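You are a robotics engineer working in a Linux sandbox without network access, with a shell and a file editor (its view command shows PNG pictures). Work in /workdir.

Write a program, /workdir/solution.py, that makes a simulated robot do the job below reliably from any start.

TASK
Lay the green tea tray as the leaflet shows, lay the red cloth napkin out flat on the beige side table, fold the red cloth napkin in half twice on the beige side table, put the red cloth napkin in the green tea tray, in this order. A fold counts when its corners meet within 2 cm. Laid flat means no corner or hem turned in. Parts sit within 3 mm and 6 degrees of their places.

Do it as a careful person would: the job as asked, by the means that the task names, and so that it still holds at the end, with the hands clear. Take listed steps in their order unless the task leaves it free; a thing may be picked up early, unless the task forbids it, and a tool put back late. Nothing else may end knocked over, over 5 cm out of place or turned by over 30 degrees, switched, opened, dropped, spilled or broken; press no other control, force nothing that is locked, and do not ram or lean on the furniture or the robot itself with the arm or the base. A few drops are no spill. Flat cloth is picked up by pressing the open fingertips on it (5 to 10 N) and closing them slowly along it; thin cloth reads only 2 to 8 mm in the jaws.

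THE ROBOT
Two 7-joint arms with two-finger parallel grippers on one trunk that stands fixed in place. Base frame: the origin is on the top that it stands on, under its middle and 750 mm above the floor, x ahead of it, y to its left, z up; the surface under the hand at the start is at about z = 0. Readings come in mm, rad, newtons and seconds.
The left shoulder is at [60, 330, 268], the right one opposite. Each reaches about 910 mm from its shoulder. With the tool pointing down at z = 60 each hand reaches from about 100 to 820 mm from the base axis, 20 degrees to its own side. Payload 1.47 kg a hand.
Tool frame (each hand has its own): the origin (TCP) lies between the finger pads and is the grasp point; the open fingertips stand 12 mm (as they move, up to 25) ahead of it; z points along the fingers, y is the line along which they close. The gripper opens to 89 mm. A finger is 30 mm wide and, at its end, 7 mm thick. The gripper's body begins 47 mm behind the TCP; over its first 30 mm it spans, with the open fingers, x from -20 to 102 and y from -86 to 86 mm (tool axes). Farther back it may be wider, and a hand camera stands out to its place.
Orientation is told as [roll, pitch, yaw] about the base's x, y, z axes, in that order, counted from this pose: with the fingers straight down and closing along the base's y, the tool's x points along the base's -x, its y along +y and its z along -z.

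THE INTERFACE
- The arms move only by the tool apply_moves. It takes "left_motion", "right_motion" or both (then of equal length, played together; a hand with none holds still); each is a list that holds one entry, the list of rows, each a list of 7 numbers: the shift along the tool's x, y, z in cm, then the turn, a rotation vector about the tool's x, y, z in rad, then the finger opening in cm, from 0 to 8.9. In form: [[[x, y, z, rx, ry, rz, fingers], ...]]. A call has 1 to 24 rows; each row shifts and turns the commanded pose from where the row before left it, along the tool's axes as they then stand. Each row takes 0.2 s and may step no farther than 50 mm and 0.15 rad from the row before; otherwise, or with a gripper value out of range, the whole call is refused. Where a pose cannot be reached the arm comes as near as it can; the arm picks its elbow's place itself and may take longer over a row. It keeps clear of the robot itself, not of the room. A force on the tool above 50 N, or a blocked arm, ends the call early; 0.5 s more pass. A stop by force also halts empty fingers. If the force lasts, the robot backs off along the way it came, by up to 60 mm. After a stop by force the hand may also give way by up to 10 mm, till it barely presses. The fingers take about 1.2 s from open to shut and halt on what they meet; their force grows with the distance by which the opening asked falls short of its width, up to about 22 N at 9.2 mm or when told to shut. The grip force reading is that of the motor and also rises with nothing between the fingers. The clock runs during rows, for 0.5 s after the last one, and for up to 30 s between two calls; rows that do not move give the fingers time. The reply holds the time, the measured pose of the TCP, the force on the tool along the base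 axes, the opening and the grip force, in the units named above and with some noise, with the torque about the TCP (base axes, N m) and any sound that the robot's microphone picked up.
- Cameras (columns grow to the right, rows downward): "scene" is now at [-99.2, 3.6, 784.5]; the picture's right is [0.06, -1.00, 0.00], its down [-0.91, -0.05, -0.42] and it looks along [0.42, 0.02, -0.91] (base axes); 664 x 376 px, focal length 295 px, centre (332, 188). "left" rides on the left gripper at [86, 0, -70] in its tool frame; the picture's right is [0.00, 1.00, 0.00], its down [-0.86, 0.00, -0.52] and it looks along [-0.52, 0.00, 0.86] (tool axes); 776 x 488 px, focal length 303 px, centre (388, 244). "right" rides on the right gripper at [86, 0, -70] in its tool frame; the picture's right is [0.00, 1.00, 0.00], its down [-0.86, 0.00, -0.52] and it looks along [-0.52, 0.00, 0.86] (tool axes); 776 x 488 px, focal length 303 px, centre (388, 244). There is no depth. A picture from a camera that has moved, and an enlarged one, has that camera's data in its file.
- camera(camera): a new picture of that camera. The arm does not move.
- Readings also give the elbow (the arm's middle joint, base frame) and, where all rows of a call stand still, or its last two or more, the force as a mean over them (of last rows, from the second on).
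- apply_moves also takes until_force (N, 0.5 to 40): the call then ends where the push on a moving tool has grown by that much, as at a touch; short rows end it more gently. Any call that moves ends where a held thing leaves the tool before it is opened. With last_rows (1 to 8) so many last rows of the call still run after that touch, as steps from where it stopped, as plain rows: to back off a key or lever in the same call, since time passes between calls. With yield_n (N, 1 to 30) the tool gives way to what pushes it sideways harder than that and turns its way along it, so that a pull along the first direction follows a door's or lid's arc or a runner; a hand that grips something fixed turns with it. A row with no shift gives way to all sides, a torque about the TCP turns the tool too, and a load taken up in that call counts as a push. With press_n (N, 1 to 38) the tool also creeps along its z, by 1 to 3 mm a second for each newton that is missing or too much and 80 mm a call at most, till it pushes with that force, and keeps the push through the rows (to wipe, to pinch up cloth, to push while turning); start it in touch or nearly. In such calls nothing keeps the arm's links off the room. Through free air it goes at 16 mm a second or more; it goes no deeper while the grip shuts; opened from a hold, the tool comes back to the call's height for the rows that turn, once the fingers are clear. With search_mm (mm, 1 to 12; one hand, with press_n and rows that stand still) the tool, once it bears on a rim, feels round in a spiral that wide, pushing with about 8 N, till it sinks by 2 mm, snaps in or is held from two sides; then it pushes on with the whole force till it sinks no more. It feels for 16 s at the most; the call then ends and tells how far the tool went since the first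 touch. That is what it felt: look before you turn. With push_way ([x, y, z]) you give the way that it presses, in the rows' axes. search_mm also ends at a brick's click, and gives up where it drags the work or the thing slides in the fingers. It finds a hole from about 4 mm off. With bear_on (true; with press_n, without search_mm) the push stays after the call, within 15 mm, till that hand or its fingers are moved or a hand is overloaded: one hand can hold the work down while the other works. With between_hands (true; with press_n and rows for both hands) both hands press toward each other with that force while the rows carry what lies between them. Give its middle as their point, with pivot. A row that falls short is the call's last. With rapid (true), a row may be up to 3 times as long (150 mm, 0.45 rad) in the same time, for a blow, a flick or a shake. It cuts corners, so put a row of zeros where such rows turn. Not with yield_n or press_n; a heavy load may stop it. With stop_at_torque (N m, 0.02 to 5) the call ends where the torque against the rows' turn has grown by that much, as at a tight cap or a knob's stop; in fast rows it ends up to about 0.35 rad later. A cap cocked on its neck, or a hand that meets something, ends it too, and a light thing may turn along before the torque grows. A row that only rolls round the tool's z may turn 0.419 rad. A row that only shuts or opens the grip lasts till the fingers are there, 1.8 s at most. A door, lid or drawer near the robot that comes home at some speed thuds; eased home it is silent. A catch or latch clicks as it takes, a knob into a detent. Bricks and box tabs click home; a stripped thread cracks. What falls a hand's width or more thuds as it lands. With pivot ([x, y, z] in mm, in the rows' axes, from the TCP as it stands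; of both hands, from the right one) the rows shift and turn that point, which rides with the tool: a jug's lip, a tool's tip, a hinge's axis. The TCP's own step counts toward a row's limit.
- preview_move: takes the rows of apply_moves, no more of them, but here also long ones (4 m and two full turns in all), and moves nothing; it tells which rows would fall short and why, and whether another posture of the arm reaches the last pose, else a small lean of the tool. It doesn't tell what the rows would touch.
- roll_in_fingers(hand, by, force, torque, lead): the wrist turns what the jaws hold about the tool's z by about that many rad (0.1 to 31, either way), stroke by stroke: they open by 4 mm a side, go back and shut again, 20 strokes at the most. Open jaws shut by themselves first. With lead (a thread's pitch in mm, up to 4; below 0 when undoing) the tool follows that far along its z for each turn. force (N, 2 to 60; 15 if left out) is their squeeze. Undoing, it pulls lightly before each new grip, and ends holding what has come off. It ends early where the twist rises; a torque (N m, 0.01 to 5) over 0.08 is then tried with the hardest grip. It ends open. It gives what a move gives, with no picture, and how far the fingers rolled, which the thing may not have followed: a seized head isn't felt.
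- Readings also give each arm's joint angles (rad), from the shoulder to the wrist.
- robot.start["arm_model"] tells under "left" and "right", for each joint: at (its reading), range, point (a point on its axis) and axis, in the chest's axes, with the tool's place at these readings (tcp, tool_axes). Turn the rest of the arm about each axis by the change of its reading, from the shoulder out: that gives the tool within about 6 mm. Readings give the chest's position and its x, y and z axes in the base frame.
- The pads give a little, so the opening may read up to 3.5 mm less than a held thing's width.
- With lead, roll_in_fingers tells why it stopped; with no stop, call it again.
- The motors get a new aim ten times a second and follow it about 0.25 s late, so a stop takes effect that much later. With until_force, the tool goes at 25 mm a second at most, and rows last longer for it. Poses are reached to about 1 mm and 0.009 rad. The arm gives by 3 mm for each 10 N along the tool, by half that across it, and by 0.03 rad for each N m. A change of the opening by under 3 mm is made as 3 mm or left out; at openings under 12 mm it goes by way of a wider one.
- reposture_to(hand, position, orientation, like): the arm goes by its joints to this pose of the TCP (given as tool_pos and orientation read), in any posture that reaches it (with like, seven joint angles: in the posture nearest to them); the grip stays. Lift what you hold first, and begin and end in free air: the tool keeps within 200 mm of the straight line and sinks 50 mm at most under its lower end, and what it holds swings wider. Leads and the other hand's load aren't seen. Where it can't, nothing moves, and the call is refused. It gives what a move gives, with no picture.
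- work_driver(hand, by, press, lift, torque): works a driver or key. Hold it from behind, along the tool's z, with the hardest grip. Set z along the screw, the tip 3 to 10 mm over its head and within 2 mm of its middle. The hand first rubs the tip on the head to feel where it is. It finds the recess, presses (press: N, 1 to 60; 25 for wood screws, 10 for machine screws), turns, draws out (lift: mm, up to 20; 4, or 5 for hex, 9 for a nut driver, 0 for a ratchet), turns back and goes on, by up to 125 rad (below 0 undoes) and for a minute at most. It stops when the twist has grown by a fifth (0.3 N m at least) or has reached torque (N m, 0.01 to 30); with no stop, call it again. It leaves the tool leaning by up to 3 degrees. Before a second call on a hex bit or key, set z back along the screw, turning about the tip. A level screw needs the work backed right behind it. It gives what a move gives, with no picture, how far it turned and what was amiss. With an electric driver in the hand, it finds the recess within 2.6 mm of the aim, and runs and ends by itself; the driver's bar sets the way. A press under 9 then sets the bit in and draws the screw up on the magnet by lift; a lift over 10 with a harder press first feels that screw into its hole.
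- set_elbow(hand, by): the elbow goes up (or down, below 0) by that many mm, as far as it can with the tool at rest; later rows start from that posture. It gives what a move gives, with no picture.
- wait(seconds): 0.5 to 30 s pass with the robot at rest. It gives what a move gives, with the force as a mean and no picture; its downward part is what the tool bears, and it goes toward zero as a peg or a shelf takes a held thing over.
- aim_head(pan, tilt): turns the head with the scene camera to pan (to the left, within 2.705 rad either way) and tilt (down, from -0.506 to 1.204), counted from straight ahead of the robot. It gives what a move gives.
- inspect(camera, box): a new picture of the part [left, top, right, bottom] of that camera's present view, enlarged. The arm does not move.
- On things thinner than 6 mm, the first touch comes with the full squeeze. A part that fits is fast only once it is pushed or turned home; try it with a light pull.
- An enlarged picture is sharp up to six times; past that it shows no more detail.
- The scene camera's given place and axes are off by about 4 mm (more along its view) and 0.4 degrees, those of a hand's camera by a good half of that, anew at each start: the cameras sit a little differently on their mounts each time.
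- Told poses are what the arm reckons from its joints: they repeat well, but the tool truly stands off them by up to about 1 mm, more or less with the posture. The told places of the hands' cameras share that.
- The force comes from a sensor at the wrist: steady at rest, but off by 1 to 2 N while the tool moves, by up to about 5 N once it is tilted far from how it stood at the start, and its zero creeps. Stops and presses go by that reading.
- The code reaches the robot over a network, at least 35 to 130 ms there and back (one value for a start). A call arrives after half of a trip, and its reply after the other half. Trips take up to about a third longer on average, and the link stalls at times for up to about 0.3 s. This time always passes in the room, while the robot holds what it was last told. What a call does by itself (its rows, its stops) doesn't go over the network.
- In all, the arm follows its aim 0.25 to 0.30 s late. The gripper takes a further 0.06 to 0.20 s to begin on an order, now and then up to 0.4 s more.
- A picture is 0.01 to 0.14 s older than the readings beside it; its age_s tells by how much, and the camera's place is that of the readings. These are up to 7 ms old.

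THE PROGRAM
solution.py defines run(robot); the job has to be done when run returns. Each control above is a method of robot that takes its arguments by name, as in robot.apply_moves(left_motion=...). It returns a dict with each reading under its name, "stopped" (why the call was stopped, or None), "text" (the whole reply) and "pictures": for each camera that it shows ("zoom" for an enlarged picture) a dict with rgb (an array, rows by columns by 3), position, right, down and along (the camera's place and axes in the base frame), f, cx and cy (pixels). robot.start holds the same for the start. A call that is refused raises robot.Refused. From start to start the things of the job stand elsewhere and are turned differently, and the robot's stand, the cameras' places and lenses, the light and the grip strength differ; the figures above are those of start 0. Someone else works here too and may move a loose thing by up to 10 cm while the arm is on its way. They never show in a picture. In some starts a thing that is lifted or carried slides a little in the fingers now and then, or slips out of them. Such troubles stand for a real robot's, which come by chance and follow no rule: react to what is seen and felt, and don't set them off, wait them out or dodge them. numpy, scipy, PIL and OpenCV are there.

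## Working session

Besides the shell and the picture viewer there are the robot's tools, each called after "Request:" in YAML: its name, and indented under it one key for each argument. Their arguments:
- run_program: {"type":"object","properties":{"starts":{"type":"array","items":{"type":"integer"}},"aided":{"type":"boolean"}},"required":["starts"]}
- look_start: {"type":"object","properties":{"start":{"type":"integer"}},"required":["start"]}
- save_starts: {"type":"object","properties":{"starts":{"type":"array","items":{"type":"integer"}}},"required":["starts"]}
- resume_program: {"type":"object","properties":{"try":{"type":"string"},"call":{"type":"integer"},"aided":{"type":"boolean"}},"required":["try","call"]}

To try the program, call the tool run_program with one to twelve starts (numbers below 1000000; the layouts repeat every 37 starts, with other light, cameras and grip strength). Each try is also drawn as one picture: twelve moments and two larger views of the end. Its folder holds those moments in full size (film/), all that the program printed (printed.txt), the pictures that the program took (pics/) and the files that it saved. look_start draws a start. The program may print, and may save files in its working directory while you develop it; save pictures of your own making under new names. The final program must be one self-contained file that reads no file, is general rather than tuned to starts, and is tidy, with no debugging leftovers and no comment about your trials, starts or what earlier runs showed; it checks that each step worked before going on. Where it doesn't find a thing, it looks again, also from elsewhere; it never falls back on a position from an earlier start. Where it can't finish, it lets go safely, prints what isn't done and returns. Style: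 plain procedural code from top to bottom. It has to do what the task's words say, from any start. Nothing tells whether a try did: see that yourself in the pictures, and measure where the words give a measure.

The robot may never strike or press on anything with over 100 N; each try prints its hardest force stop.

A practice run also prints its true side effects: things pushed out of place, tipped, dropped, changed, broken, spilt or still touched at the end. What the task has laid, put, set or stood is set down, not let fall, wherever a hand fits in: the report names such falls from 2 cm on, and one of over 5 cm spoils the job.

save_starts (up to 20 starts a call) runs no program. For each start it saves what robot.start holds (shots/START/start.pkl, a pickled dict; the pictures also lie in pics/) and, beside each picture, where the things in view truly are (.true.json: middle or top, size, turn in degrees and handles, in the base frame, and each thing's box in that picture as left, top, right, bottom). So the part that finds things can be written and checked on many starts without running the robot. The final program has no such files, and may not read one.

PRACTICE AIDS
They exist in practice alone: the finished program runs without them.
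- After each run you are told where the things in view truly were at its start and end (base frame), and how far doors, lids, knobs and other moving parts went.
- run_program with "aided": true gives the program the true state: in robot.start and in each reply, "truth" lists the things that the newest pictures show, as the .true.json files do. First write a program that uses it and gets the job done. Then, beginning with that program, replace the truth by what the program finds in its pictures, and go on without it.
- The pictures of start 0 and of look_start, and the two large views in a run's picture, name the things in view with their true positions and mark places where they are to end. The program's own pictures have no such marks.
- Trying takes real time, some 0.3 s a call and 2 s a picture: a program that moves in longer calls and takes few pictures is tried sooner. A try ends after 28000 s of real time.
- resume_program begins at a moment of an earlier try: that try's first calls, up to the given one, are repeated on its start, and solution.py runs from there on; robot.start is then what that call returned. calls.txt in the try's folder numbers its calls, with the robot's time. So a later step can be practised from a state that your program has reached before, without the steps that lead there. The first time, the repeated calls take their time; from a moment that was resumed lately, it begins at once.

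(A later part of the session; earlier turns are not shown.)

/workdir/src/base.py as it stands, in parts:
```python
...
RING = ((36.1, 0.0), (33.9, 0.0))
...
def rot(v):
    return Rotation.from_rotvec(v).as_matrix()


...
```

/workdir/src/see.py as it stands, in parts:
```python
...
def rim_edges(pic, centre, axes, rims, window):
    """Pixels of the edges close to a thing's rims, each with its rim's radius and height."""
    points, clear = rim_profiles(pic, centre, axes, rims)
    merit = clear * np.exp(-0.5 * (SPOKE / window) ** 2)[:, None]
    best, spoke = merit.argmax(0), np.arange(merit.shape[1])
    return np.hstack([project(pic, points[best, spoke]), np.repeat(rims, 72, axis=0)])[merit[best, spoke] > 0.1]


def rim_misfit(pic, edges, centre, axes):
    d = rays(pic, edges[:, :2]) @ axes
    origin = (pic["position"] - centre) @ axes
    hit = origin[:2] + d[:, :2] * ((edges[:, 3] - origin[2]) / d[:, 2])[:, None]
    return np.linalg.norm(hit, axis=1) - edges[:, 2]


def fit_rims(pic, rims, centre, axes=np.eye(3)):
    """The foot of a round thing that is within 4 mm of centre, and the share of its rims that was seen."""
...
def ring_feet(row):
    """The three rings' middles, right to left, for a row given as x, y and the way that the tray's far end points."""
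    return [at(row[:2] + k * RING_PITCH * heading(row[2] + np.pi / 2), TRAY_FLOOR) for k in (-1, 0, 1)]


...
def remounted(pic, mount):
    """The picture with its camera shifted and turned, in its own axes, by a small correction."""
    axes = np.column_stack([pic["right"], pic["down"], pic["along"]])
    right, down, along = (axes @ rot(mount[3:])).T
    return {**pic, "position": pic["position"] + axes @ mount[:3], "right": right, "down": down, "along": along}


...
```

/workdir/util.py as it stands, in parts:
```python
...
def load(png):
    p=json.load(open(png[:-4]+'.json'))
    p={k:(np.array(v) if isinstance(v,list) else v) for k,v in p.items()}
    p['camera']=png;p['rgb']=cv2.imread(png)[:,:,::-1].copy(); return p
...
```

View /workdir/v/a.png

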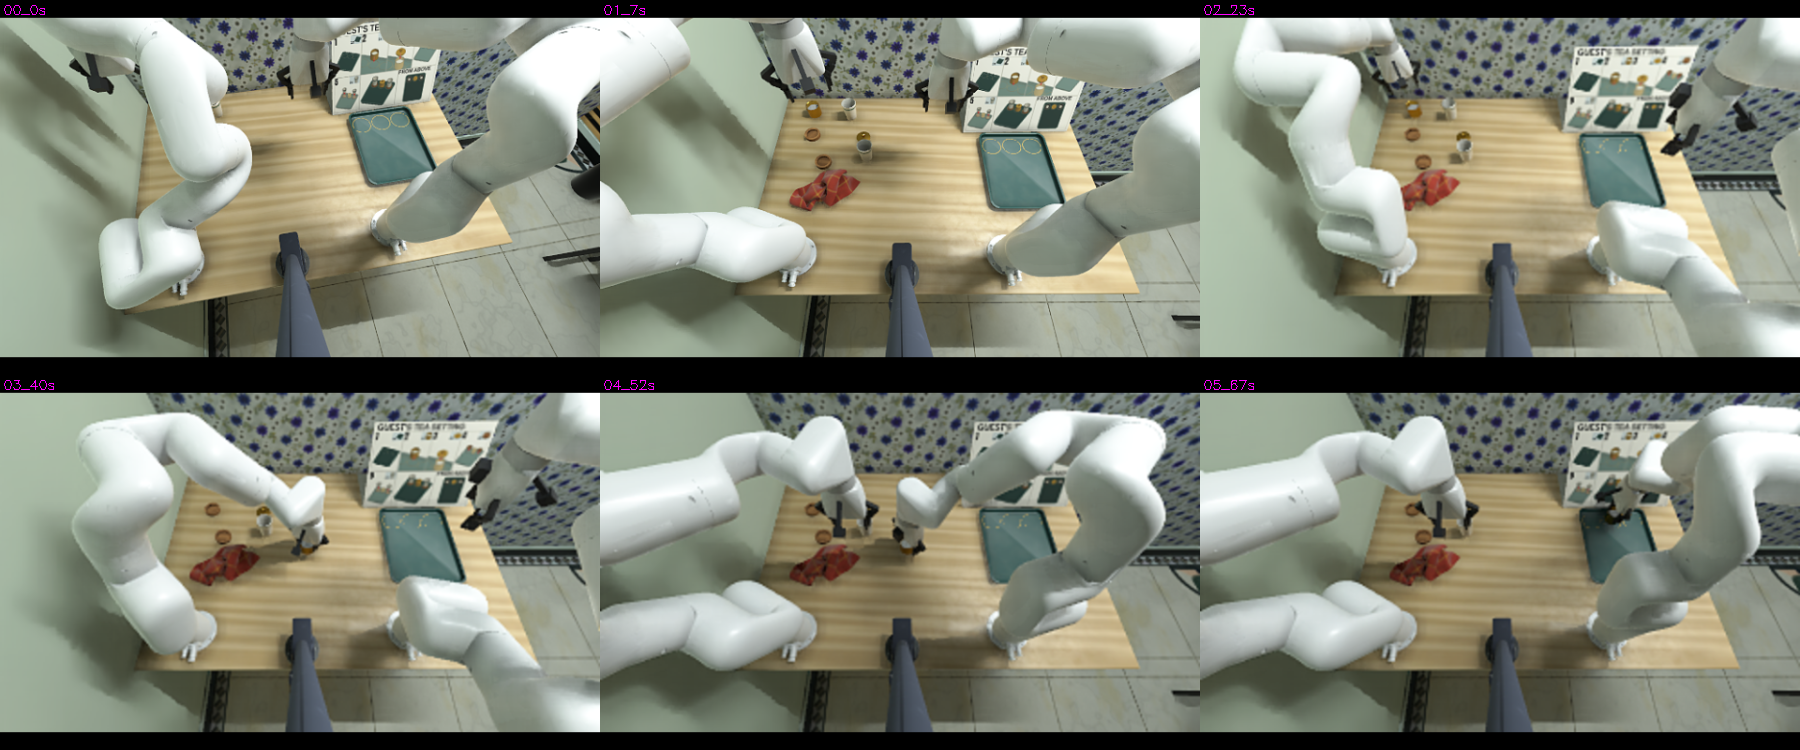

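View /workdir/v/b.png

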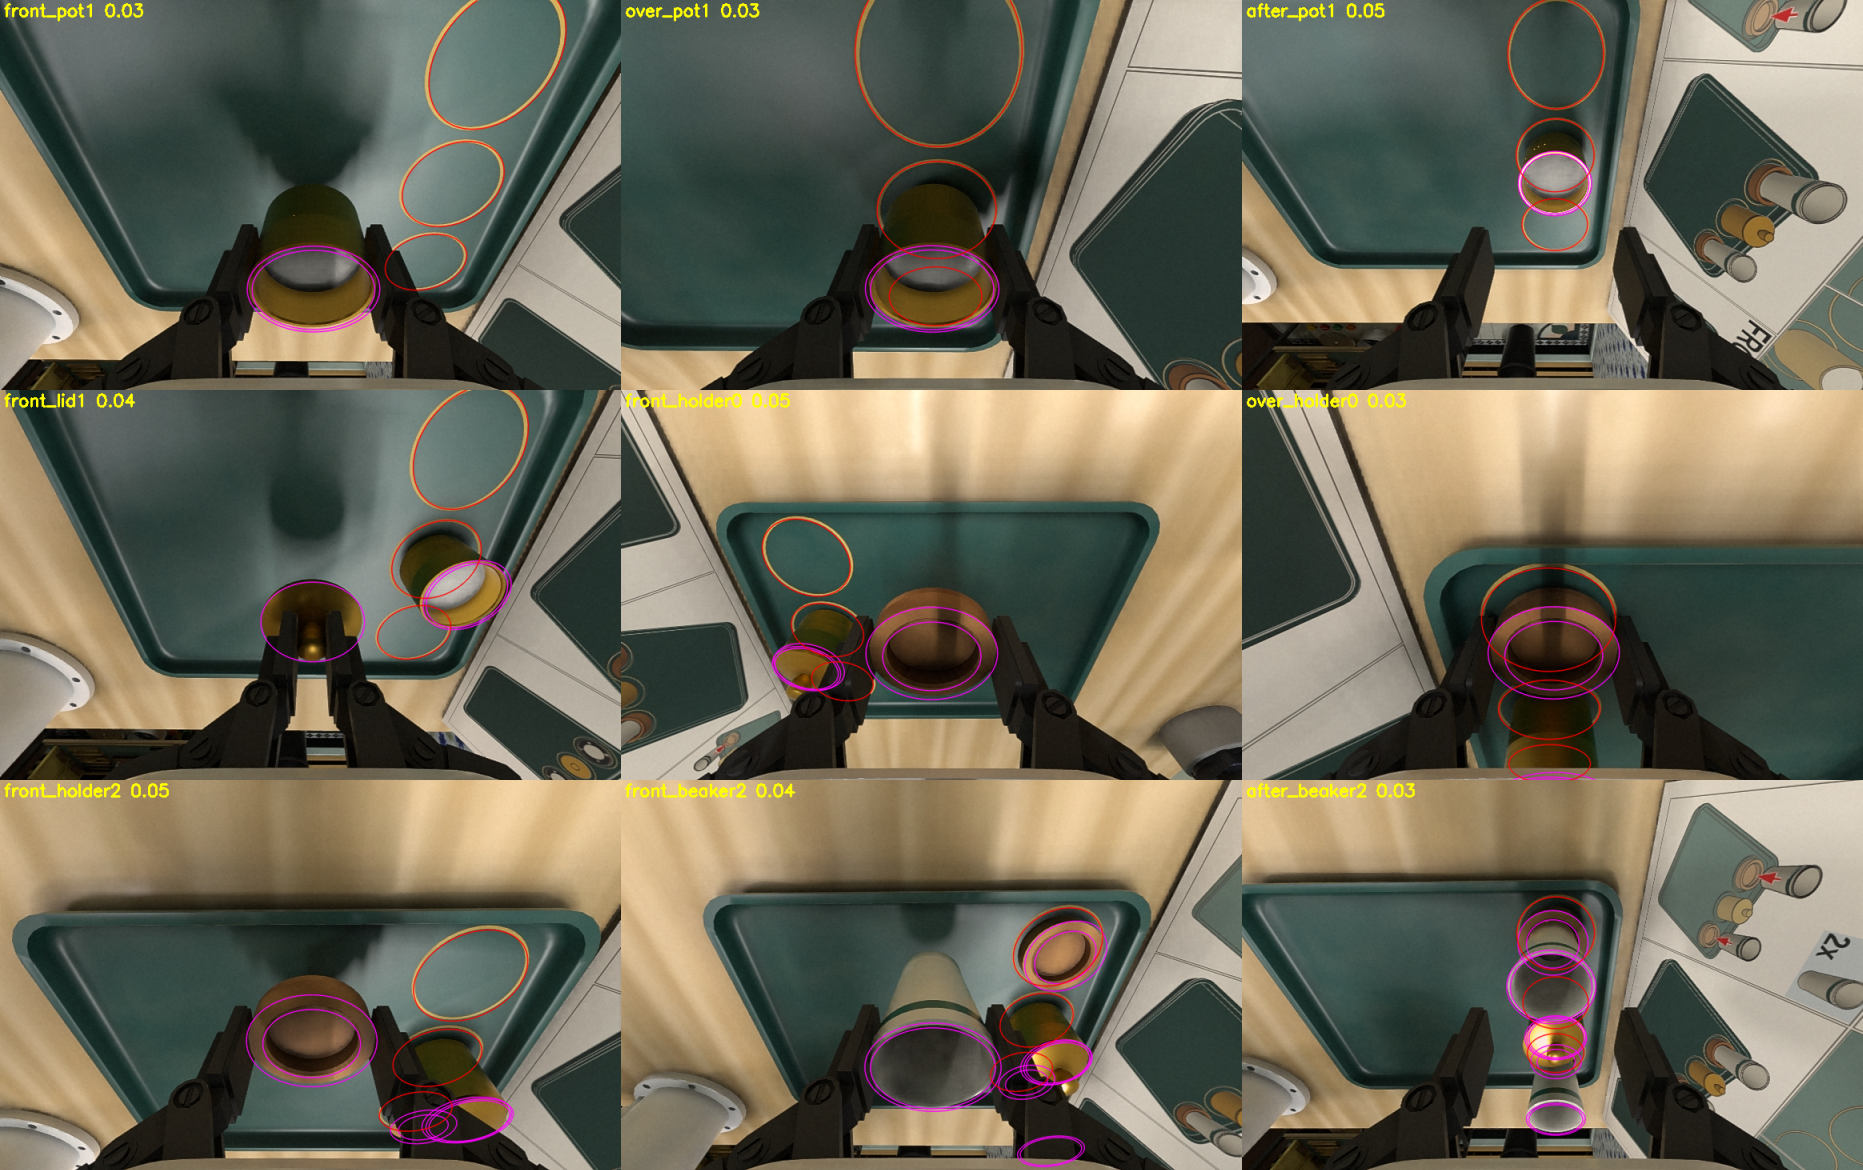

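```bash
cd /workdir; cat > t8.py <<'E'
from util import *
for r,tr in (('runs/010_start13',(372,-184)),('runs/010_start1',(372,-434))):
    fs=sorted(glob.glob(r+'/pics/*right.png'))[1:]
    row0=np.array([tr[0]+107.5,tr[1],0.])
    edges=[];n=0
    for f in fs:
        pic=load(f)
        if pic['position'][1]>tr[1]+200: continue
        n+=1
        if n>11: break
        for k,foot in enumerate(ring_feet(row0)):
            foot,sh=fit_rims(pic,RING,foot)
            if sh>0.55: edges.append((pic,k,rim_edges(pic,foot,np.eye(3),RING,.6),n))
    print([(e[3],e[1],int(e[0]['position'][2])) for e in edges])
    for mode in ('','f','fk','fkc'):
        def mis(q,split=False):
            feet=ring_feet(q[6:9]); o=[]
            for pic,k,e,_ in edges:
                e=e.copy(); c=np.array([pic['cx'],pic['cy']]); n=(e[:,:2]-c-q[11:13]*('c' in mode))/pic['f']
                e[:,:2]=c+pic['f']*n*(1+q[9]*('k' in mode)*(n**2).sum(1,keepdims=True)+q[10]*('f' in mode))
                o.append(rim_misfit(remounted(pic,q[:6]),e,feet[k],np.eye(3)))
            if split: return np.array([np.median(abs(x)) for x in o])
            return np.concatenate(o+[q[:6]/[30,30,30,.05,.05,.05],q[9:]*.01])
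        q=least_squares(mis,np.r_[np.zeros(6),row0,0,0,0,0],x_scale=[1,1,1,.005,.005,.005,1,1,.01,.01,.01,1,1],loss='soft_l1',f_scale=.3).x
        print(mode,q[:3],np.degrees(q[3:6]),q[6:8]-tr,np.degrees(q[8]).round(2),(q[9:11]*100),q[11:],np.sqrt(np.median(mis(q)**2)).round(3)); print('     ',mis(q,True))
E
python3 t8.py; grep -h '"f"' shots/*/pics/000_right.json | sed 's/.*"f"/f/' | cut -c1-40 | sort | uniq -c | head -3
```

```text
[(1, 0, 240), (1, 1, 240), (1, 2, 240), (2, 0, 240), (2, 1, 240), (2, 2, 240), (4, 0, 159), (4, 1, 159), (4, 2, 159), (5, 1, 122), (5, 2, 122), (6, 0, 210), (6, 1, 210), (6, 2, 210), (7, 0, 185), (7, 1, 185), (7, 2, 185), (8, 1, 170), (8, 2, 170), (9, 0, 223), (9, 1, 223), (9, 2, 223), (10, 0, 188), (11, 0, 104)]
 [-0.83 -0.78 -0.44] [ 0.01 -0.03 -0.05] [107.41   0.01] -0.01 [0. 0.] [0. 0.] 0.323
      [0.23 0.26 0.51 0.32 0.28 0.64 0.47 0.33 0.26 0.36 0.31 0.52 0.39 0.25 0.49 0.42 0.26 0.19 0.2  0.27 0.15 0.25 0.43 0.58]
f [-0.84 -0.88 -1.05] [-0.01 -0.03 -0.04] [107.4    0.04] -0.03 [ 0.   -0.32] [0. 0.] 0.322
      [0.21 0.23 0.45 0.31 0.29 0.63 0.49 0.31 0.28 0.33 0.32 0.52 0.39 0.25 0.51 0.42 0.29 0.18 0.19 0.28 0.16 0.23 0.47 0.6 ]
fk [-1.02 -0.78 -1.99] [ 0.01  0.02 -0.06] [107.38   0.07] 0.02 [-0.45 -0.63] [0. 0.] 0.322
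      [0.2  0.23 0.44 0.28 0.27 0.61 0.54 0.29 0.21 0.32 0.35 0.53 0.4  0.26 0.54 0.41 0.22 0.15 0.23 0.29 0.15 0.25 0.47 0.64]
fkc [-0.79 -0.41 -3.03] [-0.72  0.05 -0.07] [107.38   0.09] 0.06 [-0.27 -0.97] [0.6 4.7] 0.279
      [0.36 0.33 0.33 0.2  0.19 0.34 0.2  0.18 0.17 0.37 0.37 0.39 0.37 0.26 0.39 0.39 0.3  0.15 0.14 0.2  0.14 0.11 0.55 0.67]
[(1, 0, 240), (1, 1, 240), (1, 2, 240), (2, 0, 241), (2, 1, 241), (2, 2, 241), (3, 0, 155), (3, 1, 155), (3, 2, 155), (4, 1, 121), (4, 2, 121), (5, 0, 210), (5, 1, 210), (5, 2, 210), (6, 0, 184), (6, 1, 184), (6, 2, 184), (7, 1, 169), (7, 2, 169), (8, 1, 216), (8, 2, 216), (9, 0, 188), (10, 0, 104), (11, 0, 211), (11, 1, 211)]
 [0.99 1.79 0.44] [ 0.13  0.23 -0.04] [107.8   -0.64] -0.0 [0. 0.] [0. 0.] 0.284
      [0.26 0.23 0.41 0.3  0.3  0.56 0.46 0.31 0.2  0.19 0.21 0.35 0.26 0.22 0.29 0.23 0.28 0.34 0.17 0.19 0.21 0.56 0.19 0.72 0.5 ]
f [0.97 1.76 0.13] [ 0.12  0.24 -0.04] [107.8   -0.63] -0.01 [-0.   -0.17] [0. 0.] 0.288
      [0.27 0.21 0.38 0.3  0.32 0.57 0.45 0.29 0.19 0.18 0.21 0.36 0.26 0.22 0.3  0.23 0.29 0.35 0.17 0.18 0.21 0.57 0.22 0.72 0.5 ]
fk [ 0.85  1.83 -0.45] [ 0.14  0.26 -0.04] [107.78  -0.62] 0.02 [-0.31 -0.35] [0. 0.] 0.282
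      [0.26 0.21 0.35 0.27 0.3  0.55 0.49 0.28 0.21 0.18 0.23 0.37 0.27 0.22 0.27 0.22 0.23 0.34 0.17 0.21 0.21 0.58 0.27 0.74 0.5 ]
fkc [ 0.64  2.2  -1.26] [-0.66  0.06 -0.07] [107.75  -0.64] 0.16 [ 0.27 -0.59] [-1.31  4.95] 0.241
      [0.25 0.23 0.21 0.19 0.26 0.37 0.21 0.19 0.15 0.21 0.27 0.26 0.21 0.2  0.26 0.27 0.22 0.29 0.17 0.14 0.17 0.38 0.24 0.7  0.56]
     37 f: 302.7, "cx": 388.0, "cy": 244.0, "age
```

```bash
cd /workdir; cat > t8.py <<'E'
from util import *
for r,tr in (('runs/010_start13',(372,-184)),('runs/010_start1',(372,-434))):
    fs=sorted(glob.glob(r+'/pics/*right.png'))[1:]
    row0=np.array([tr[0]+107.5,tr[1],0.])
    edges=[];n=0;pics={}
    for f in fs:
        pic=load(f)
        if pic['position'][1]>tr[1]+200: continue
        n+=1
        if n>11: break
        for k,foot in enumerate(ring_feet(row0)):
            foot,sh=fit_rims(pic,RING,foot)
            if sh>0.55: edges.append((pic,k,rim_edges(pic,foot,np.eye(3),RING,.6),n)); pics[n]=pic
    N=max(pics)+1
    for mode in ('t','tf','tfk','v','vf','vt','vtf','vtfk'):
        def mis(q,split=False):
            feet=ring_feet(q[6:9]); o=[]; W=rot([*q[11:13]*('t' in mode),0])
            for pic,k,e,i in edges:
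                e=e.copy(); c=np.array([pic['cx'],pic['cy']]); n=(e[:,:2]-c)/pic['f']
                e[:,:2]=c+pic['f']*n*(1+q[9]*('k' in mode)*(n**2).sum(1,keepdims=True)+q[10]*('f' in mode))
                o.append(rim_misfit(remounted(pic,q[:6]),e,feet[1]+W@(feet[k]-feet[1])+q[13+3*i:16+3*i]*('v' in mode),W))
            if split: return np.array([np.median(abs(x)) for x in o])
            return np.concatenate(o+[q[:6]/[30,30,30,.05,.05,.05],q[9:13]*.01,q[13:]*.5])
        q=least_squares(mis,np.r_[np.zeros(6),row0,0,0,0,0,np.zeros(3*N)],x_scale=[1,1,1,.005,.005,.005,1,1,.01,.01,.01,.01,.01]+[1]*(3*N),loss='soft_l1',f_scale=.3,max_nfev=15).x
        print(mode,q[:3],np.degrees(q[3:6]),q[6:8]-tr,np.degrees(q[8]).round(2),(q[9:11]*100),np.degrees(q[11:13]),np.sqrt(np.median(mis(q)**2)).round(3))
        if mode in('v','vtf'):
            for i in pics: print('      ',i,pics[i]['position']-[*row0[:2],0],pics[i]['along'],pics[i]['age_s'],q[13+3*i:16+3*i])
E
python3 t8.py
```

```text
t [-1.16 -0.4  -0.3 ] [ 0.13  0.05 -0.06] [107.32   0.01] 0.11 [ 0. -0.] [ 0.3  -0.42] 0.313
tf [-1.26 -0.54 -1.9 ] [ 0.1   0.07 -0.05] [107.3    0.04] 0.09 [ 0.   -0.88] [ 0.39 -0.37] 0.301
tfk [-1.33 -0.5  -2.32] [ 0.1   0.09 -0.05] [107.3    0.05] 0.1 [-0.21 -1.01] [ 0.38 -0.29] 0.295
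v [-0.49 -1.8   0.65] [-0.29 -0.15 -0.01] [107.25  -0.42] -0.02 [-0.  0.] [-0. -0.] 0.102
       1 [-98.4  75.3 240.8] [ 0.19 -0.47 -0.86] 0.021 [-0.27  0.21  0.54]
       2 [-50.9 -80.8 240.7] [ 0.19  0.48 -0.85] 0.046 [0.34 0.98 1.2 ]
       4 [-100.8   85.5  159. ] [-0.   -0.52 -0.86] 0.029 [-0.9   0.08 -0.42]
       5 [ -1.8  83.9 122.6] [-0.   -0.52 -0.86] 0.032 [ 0.43 -0.13 -0.71]
       6 [ -1.3  83.5 210.5] [-0.   -0.51 -0.86] 0.05 [ 0.54 -0.06  0.14]
       7 [-101.3   85.4  185. ] [ 0.   -0.52 -0.86] 0.044 [-1.04 -0.15 -0.07]
       8 [ -3.   83.3 170.2] [ 0.   -0.52 -0.86] 0.046 [ 0.28  0.04 -0.38]
       9 [ -4.9  82.2 223.2] [ 0.   -0.52 -0.86] 0.039 [0.11 0.   0.25]
       10 [-102.4 -164.   188.6] [-0.01  0.52 -0.86] 0.052 [-0.73 -0.28  0.42]
       11 [  -1.8 -162.   104. ] [-0.01  0.52 -0.86] 0.025 [ 0.37 -0.28 -0.67]
vf [-0.47 -1.51  1.47] [-0.19 -0.16 -0.07] [107.21  -0.35] 0.03 [-0.    0.48] [0. 0.] 0.101
vt [-0.69 -1.56  0.71] [-0.19 -0.09 -0.  ] [107.25  -0.34] 0.02 [ 0. -0.] [0.13 0.02] 0.097
vtf [-0.73 -1.36  1.28] [-0.13 -0.09 -0.04] [107.22  -0.28] 0.06 [-0.    0.34] [ 0.12 -0.01] 0.096
       1 [-98.4  75.3 240.8] [ 0.19 -0.47 -0.86] 0.021 [-0.32  0.44  0.62]
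       2 [-50.9 -80.8 240.7] [ 0.19  0.48 -0.85] 0.046 [0.3  0.58 1.02]
       4 [-100.8   85.5  159. ] [-0.   -0.52 -0.86] 0.029 [-0.91  0.05 -0.39]
       5 [ -1.8  83.9 122.6] [-0.   -0.52 -0.86] 0.032 [ 0.41 -0.43 -0.87]
       6 [ -1.3  83.5 210.5] [-0.   -0.51 -0.86] 0.05 [ 0.56 -0.01  0.18]
       7 [-101.3   85.4  185. ] [ 0.   -0.52 -0.86] 0.044 [-1.02 -0.09  0.  ]
       8 [ -3.   83.3 170.2] [ 0.   -0.52 -0.86] 0.046 [ 0.29 -0.07 -0.45]
       9 [ -4.9  82.2 223.2] [ 0.   -0.52 -0.86] 0.039 [0.13 0.11 0.32]
       10 [-102.4 -164.   188.6] [-0.01  0.52 -0.86] 0.052 [-0.64 -0.36  0.31]
       11 [  -1.8 -162.   104. ] [-0.01  0.52 -0.86] 0.025 [ 0.39 -0.1  -0.8 ]
vtfk [-0.78 -1.33  1.03] [-0.13 -0.07 -0.04] [107.23  -0.28] 0.06 [-0.1   0.25] [0.13 0.01] 0.097
t [0.75 1.92 0.52] [ 0.18  0.29 -0.05] [107.73  -0.63] 0.09 [-0.  0.] [ 0.18 -0.34] 0.289
tf [ 0.67  1.9  -0.37] [ 0.17  0.31 -0.05] [107.72  -0.62] 0.09 [-0.   -0.49] [ 0.23 -0.29] 0.285
tfk [ 0.62  1.94 -0.64] [ 0.18  0.32 -0.05] [107.72  -0.61] 0.1 [-0.15 -0.57] [ 0.23 -0.24] 0.284
v [1.03 0.66 1.44] [-0.16  0.21  0.04] [107.71  -0.87] 0.02 [0. 0.] [-0. -0.] 0.1
       1 [-107.9   75.2  240.5] [ 0.18 -0.48 -0.86] 0.043 [-0.41 -0.04  0.62]
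       2 [-53.4 -79.4 241.2] [ 0.19  0.48 -0.85] 0.037 [-0.03  0.85  0.68]
       3 [-102.3   84.7  155.5] [-0.   -0.52 -0.85] 0.044 [-0.84 -0.08 -0.35]
       4 [ -1.6  84.3 121.5] [ 0.01 -0.52 -0.85] 0.019 [ 0.27  0.09 -0.61]
       5 [ -2.7  84.8 210.8] [ 0.   -0.52 -0.85] 0.014 [ 0.42 -0.02  0.17]
       6 [-99.8  85.4 184.5] [ 0.   -0.52 -0.85] 0.035 [-0.73  0.09  0.15]
       7 [ -3.1  83.1 169.2] [ 0.   -0.52 -0.85] 0.031 [ 0.44 -0.13 -0.17]
       8 [ -5.2  81.9 216.6] [ 0.   -0.52 -0.85] 0.026 [0.28 0.01 0.14]
       9 [ -99.  -163.3  188.7] [-0.    0.51 -0.86] 0.033 [-1.03 -0.01 -0.39]
       10 [  -2.6 -160.6  104.9] [-0.    0.51 -0.86] 0.042 [ 0.16 -0.09 -0.8 ]
       11 [  -0.9 -162.3  211. ] [-0.    0.51 -0.86] 0.037 [ 0.8  -0.36  0.5 ]
vf [1.06 0.79 1.81] [-0.12  0.19  0.03] [107.7   -0.85] 0.03 [-0.    0.22] [0. 0.] 0.101
vt [1.12 0.62 1.44] [-0.17  0.18  0.03] [107.71  -0.87] 0.02 [0. 0.] [-0.02  0.04] 0.101
vtf [1.12 0.75 1.83] [-0.13  0.18  0.02] [107.7   -0.86] 0.03 [-0.    0.23] [-0.02  0.02] 0.101
       1 [-107.9   75.2  240.5] [ 0.18 -0.48 -0.86] 0.043 [-0.45  0.03  0.64]
       2 [-53.4 -79.4 241.2] [ 0.19  0.48 -0.85] 0.037 [0.01 0.76 0.79]
       3 [-102.3   84.7  155.5] [-0.   -0.52 -0.85] 0.044 [-0.78 -0.12 -0.47]
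       4 [ -1.6  84.3 121.5] [ 0.01 -0.52 -0.85] 0.019 [ 0.3  -0.   -0.68]
       5 [ -2.7  84.8 210.8] [ 0.   -0.52 -0.85] 0.014 [0.39 0.01 0.19]
       6 [-99.8  85.4 184.5] [ 0.   -0.52 -0.85] 0.035 [-0.7   0.1   0.06]
       7 [ -3.1  83.1 169.2] [ 0.   -0.52 -0.85] 0.031 [ 0.44 -0.15 -0.17]
       8 [ -5.2  81.9 216.6] [ 0.   -0.52 -0.85] 0.026 [0.25 0.05 0.18]
       9 [ -99.  -163.3  188.7] [-0.    0.51 -0.86] 0.033 [-1.02 -0.04 -0.27]
       10 [  -2.6 -160.6  104.9] [-0.    0.51 -0.86] 0.042 [ 0.13 -0.   -0.9 ]
       11 [  -0.9 -162.3  211. ] [-0.    0.51 -0.86] 0.037 [ 0.84 -0.43  0.57]
vtfk [1.14 0.74 1.9 ] [-0.13  0.17  0.02] [107.7   -0.86] 0.03 [0.03 0.25] [-0.02  0.01] 0.101
```

```bash
cd /workdir && cat build.sh && cat src/base.py && cat src/dev.py && cat exp.py
```

```text
#!/bin/bash
cd /workdir; cat src/base.py src/see.py src/tray.py $(ls src/cloth.py 2>/dev/null) src/dev.py ${1:-exp.py} > solution.py; python3 -m py_compile solution.py
import time

import cv2
import numpy as np
from scipy import ndimage
from scipy.optimize import least_squares
from scipy.spatial.transform import Rotation

HANDS = ("left", "right")
SHOULDER = {"left": np.array([60.0, 330.0]), "right": np.array([60.0, -330.0])}
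DOWN = np.diag([-1.0, 1.0, -1.0])
OPEN = 89.0
PARTS = {
    "pot": {"rims": ((27.0, 48.0), (25.0, 48.0)), "height": 48.0, "width": 54.0, "tips": 20.0, "sink": 0.0},
    "lid": {"rims": ((28.0, 9.0),), "height": 30.0, "width": 16.0, "tips": 16.0, "sink": 7.0, "on": "pot", "seat": 42.0},
    "holder": {"rims": ((30.0, 15.0), (22.5, 15.0)), "height": 15.0, "width": 60.0, "tips": 3.0, "sink": 0.0},
    "beaker": {"rims": ((27.8, 76.0), (25.5, 76.0)), "height": 76.0, "width": 55.0, "tips": 50.0, "sink": 11.0, "on": "holder", "seat": 5.0},
}
RING = ((36.1, 0.0), (33.9, 0.0))
RING_PITCH = 78.0
SPOKE = np.linspace(-6.0, 6.0, 97)
TRAY_FLOOR = 4.0
SETTING = (("pot", 1), ("lid", 1), ("holder", 0), ("holder", 2), ("beaker", 0), ("beaker", 2))
HOVER = 140.0
REACH = 670.0
now = {"wood": {}, "mount": {}, "parts": [], "laid": [], "cloth": []}


def rot(v):
    return Rotation.from_rotvec(v).as_matrix()


def rotvec(m):
    return Rotation.from_matrix(m).as_rotvec()


def wrap(a):
    return (a + np.pi) % (2 * np.pi) - np.pi


def unit(v):
    v = np.asarray(v, float)
    return v / (np.linalg.norm(v) + 1e-12)


def heading(a):
    return np.array([np.cos(a), np.sin(a)])


def at(xy, z):
    return np.array([xy[0], xy[1], z], float)


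def call(name, **args):
    reply = getattr(now["robot"], name)(**args)
    now["reply"] = {**now["reply"], **reply}
    return reply


def position(hand):
    return np.array(now["reply"][hand + "_tool_pos"], float)


def attitude(hand):
    return Rotation.from_euler("xyz", now["reply"][hand + "_orientation"]).as_matrix() @ DOWN


def width(hand):
    return now["reply"][hand + "_gripper_width"]


def force(hand):
    return np.array(now["reply"][hand + "_wrist_force"], float)


def azimuth(hand, p):
    d = np.asarray(p)[:2] - SHOULDER[hand]
    return np.arctan2(d[1], d[0])


def tool(yaw, lean=(0.0, 0.0)):
    """Tool axes for a hand that points down, turned by yaw, then leant by a level rotation vector."""
    return rot([lean[0], lean[1], 0.0]) @ rot([0.0, 0.0, yaw]) @ DOWN


def yaw_and_lean(hand):
    r = attitude(hand)
    axis = np.cross([0.0, 0.0, -1.0], r[:, 2])
    lean = unit(axis) * np.arccos(np.clip(-r[2, 2], -1, 1))
    level = rot(-lean) @ r
    return np.arctan2(-level[1, 0], -level[0, 0]), lean[:2]


def twist(hand, p, yaw):
    """How far the wrist is from its stop: both 0 and 2 pi are out of range."""
    return (azimuth(hand, p) - yaw) % (2 * np.pi)


def plan(hand, stops):
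    """Unwrapped states [x, y, z, yaw, lean x, lean y, opening], from the present one through the stops."""
    p = position(hand)
    yaw, lean = yaw_and_lean(hand)
    wrist = now["reply"][hand + "_joint angles"][6]
    w = np.pi + (wrist if hand == "right" else -wrist)
    yaw = azimuth(hand, p) - w + wrap(yaw - azimuth(hand, p) + w)
    states = [np.array([*p, yaw, *lean, now["grip"][hand]])]
    for stop in stops:
        s = states[-1].copy()
        s[:3] = stop.get("p", s[:3])
        if "yaw" in stop:
            s[3] = azimuth(hand, s) - twist(hand, s, stop["yaw"])
        s[3] += stop.get("turn", 0.0)
        s[4:6] = stop.get("lean", s[4:6])
        s[6] = stop.get("grip", s[6])
        states.append(s)
    return states


def rows_for(hand, states):
    rows = []
    for a, b in zip(states[:-1], states[1:]):
        ra, rb = tool(a[3], a[4:6]), tool(b[3], b[4:6])
        rows.append([*(ra.T @ (b[:3] - a[:3]) / 10), *rotvec(ra.T @ rb), b[6] / 10])
    return [[float(v) for v in row] for row in rows]


def move(paths, step=45.0, **options):
    """Move one hand or both through lists of stops (dicts of p, yaw, lean, grip, step, rows)."""
    plans = {h: plan(h, stops) for h, stops in paths.items()}
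    tracks = {h: [plans[h][0]] for h in plans}
    for k in range(max(len(s) for s in paths.values())):
        count = 1
        for h, stops in paths.items():
            if k < len(stops):
                d = plans[h][k + 1] - plans[h][k]
                turn = np.hypot(d[3], np.linalg.norm(d[4:6]))
                count = max(count, np.linalg.norm(d[:3]) / stops[k].get("step", step), turn / 0.14, stops[k].get("rows", 1))
        count = int(np.ceil(count - 1e-6))
        for h in plans:
            a, b = plans[h][min(k, len(paths[h]))], plans[h][min(k + 1, len(paths[h]))]
            tracks[h] += [a + (b - a) * (i + 1) / count for i in range(count)]
    rows = {h: rows_for(h, tracks[h]) for h in plans}
    total = len(next(iter(rows.values())))
    for i in range(0, total, 24):
        reply = call("apply_moves", **{h + "_motion": [rows[h][i:i + 24]] for h in rows}, **options)
        for h in rows:
            now["grip"][h] = float(tracks[h][min(i + 24, total)][6])
        if reply["stopped"]:
            break
    return reply


def go(hand, step=45.0, options=None, **stop):
    return move({hand: [stop]}, step, **(options or {}))


def picture(camera):
    return as_mounted(camera, call("camera", camera=camera)["pictures"][camera])


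def as_mounted(camera, pic):
    return remounted({**pic, "camera": camera}, now["mount"].get(camera, np.zeros(6)))


def project(pic, points):
    d = np.asarray(points, float) - pic["position"]
    depth = np.maximum(d @ pic["along"], 1e-3)
    return np.stack([pic["cx"] + pic["f"] * (d @ pic["right"]) / depth, pic["cy"] + pic["f"] * (d @ pic["down"]) / depth], -1)


def rays(pic, pixels):
    pixels = np.asarray(pixels, float)
    u, v = (pixels[..., :1] - pic["cx"]) / pic["f"], (pixels[..., 1:] - pic["cy"]) / pic["f"]
    return u * pic["right"] + v * pic["down"] + pic["along"]


def on_plane(pic, pixels, z=0.0):
    d = rays(pic, pixels)
    return pic["position"] + d * ((z - pic["position"][2]) / d[..., 2:])


def zoom(camera, pic, points, margin=8):
    uv = project(pic, points)
    h, w = pic["rgb"].shape[:2]
    lo, hi = np.maximum(uv.min(0) - margin, 0), np.minimum(uv.max(0) + margin, [w, h])
    return as_mounted(camera, call("inspect", camera=camera, box=[int(v) for v in (*lo, *hi)])["pictures"]["zoom"])


def begin(robot):
    now.update(robot=robot, reply=robot.start)
    now["grip"] = {h: OPEN if width(h) > 85 else (0.0 if robot.start[h + "_grip_force"] > 5 else width(h)) for h in HANDS}


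def truth(name):
    return [t for t in now["reply"].get("truth", []) if name in t["name"]]


def box3(c, r, z0, z1):
    return [[c[0] + a, c[1] + b, z] for a in (-r, r) for b in (-r, r) for z in (z0, z1)]


def say(tag, hand):
    r = now["reply"]
    print(tag, "t", r["clock"], hand[0], r[hand + "_tool_pos"], r[hand + "_orientation"], "F", r[hand + "_wrist_force"], "w", width(hand), r[hand + "_grip_force"], r["stopped"] or "")


def nap(tag=""):
    t = truth("napkin")
    if not t:
        print(tag, "napkin not seen"); return None
    t = t[0]
    print(tag, "nap", np.array(t["own_corners"]).astype(int).tolist(), "top", t["top_z"], "open", t["lies_open"], {k: v for k, v in t.items() if k not in ("name", "centre", "corners", "top_z", "own_corners", "lies_open", "box")})
    return np.array(t["own_corners"])


def keep(name, pic, **more):
    import pickle
    pickle.dump(dict(pic=pic, truth=now["reply"].get("truth"), reply={k: v for k, v in now["reply"].items() if k != "pictures"}, **more), open(name + ".pkl", "wb"))
    return pic


def note(*a):
    np.set_printoptions(precision=2, suppress=True, linewidth=200)
    with open("log.txt", "a") as f:
        print(round(now["reply"]["clock"]), *[round(float(x), 2) if isinstance(x, (float, np.floating)) else x for x in a], file=f)


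def check(kind, foot, extra):
    t = [t for t in now["reply"].get("truth", []) if t["name"].endswith(kind)]
    if t:
        t = min(t, key=lambda t: np.linalg.norm(np.array(t["centre"][:2]) - foot[:2]))
        note("  true", kind, foot, "err", foot[:2] - t["centre"][:2], t["foot_top_z"], "tilt", t["tilt"], extra)


def check_held(hand, kind, offset):
    keep(f"held_{kind}_{round(now['reply']['clock'])}", picture(hand), offset=offset)
    check(kind, position(hand) + attitude(hand) @ offset, "held")


_call = call


def call(name, **args):
    r = _call(name, **args)
    if r.get("stopped") and "as much as was asked" not in r["stopped"]:
        note("STOP", name, r["stopped"])
    odd = [l for l in r["text"].split("\n") if not l.startswith(("clock", "left_", "right_", "chest", "head pan", "left joints", "right joints"))]
    if odd and name not in ("camera", "inspect") and "as much as was asked" not in odd[0]:
        note("TEXT", name, odd)
    if "left_elbow" in r and "table" in now and r["left_elbow"][1] > now["table"][1][1] - 70:
        note("ELBOW", r["left_elbow"])
    return r


def run(robot):
    begin(robot)
    t0=time.time()
    for h in HANDS: straighten(h)
    print(lay_tray())
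    park('right'); park('left')
    print(time.time()-t0)
```

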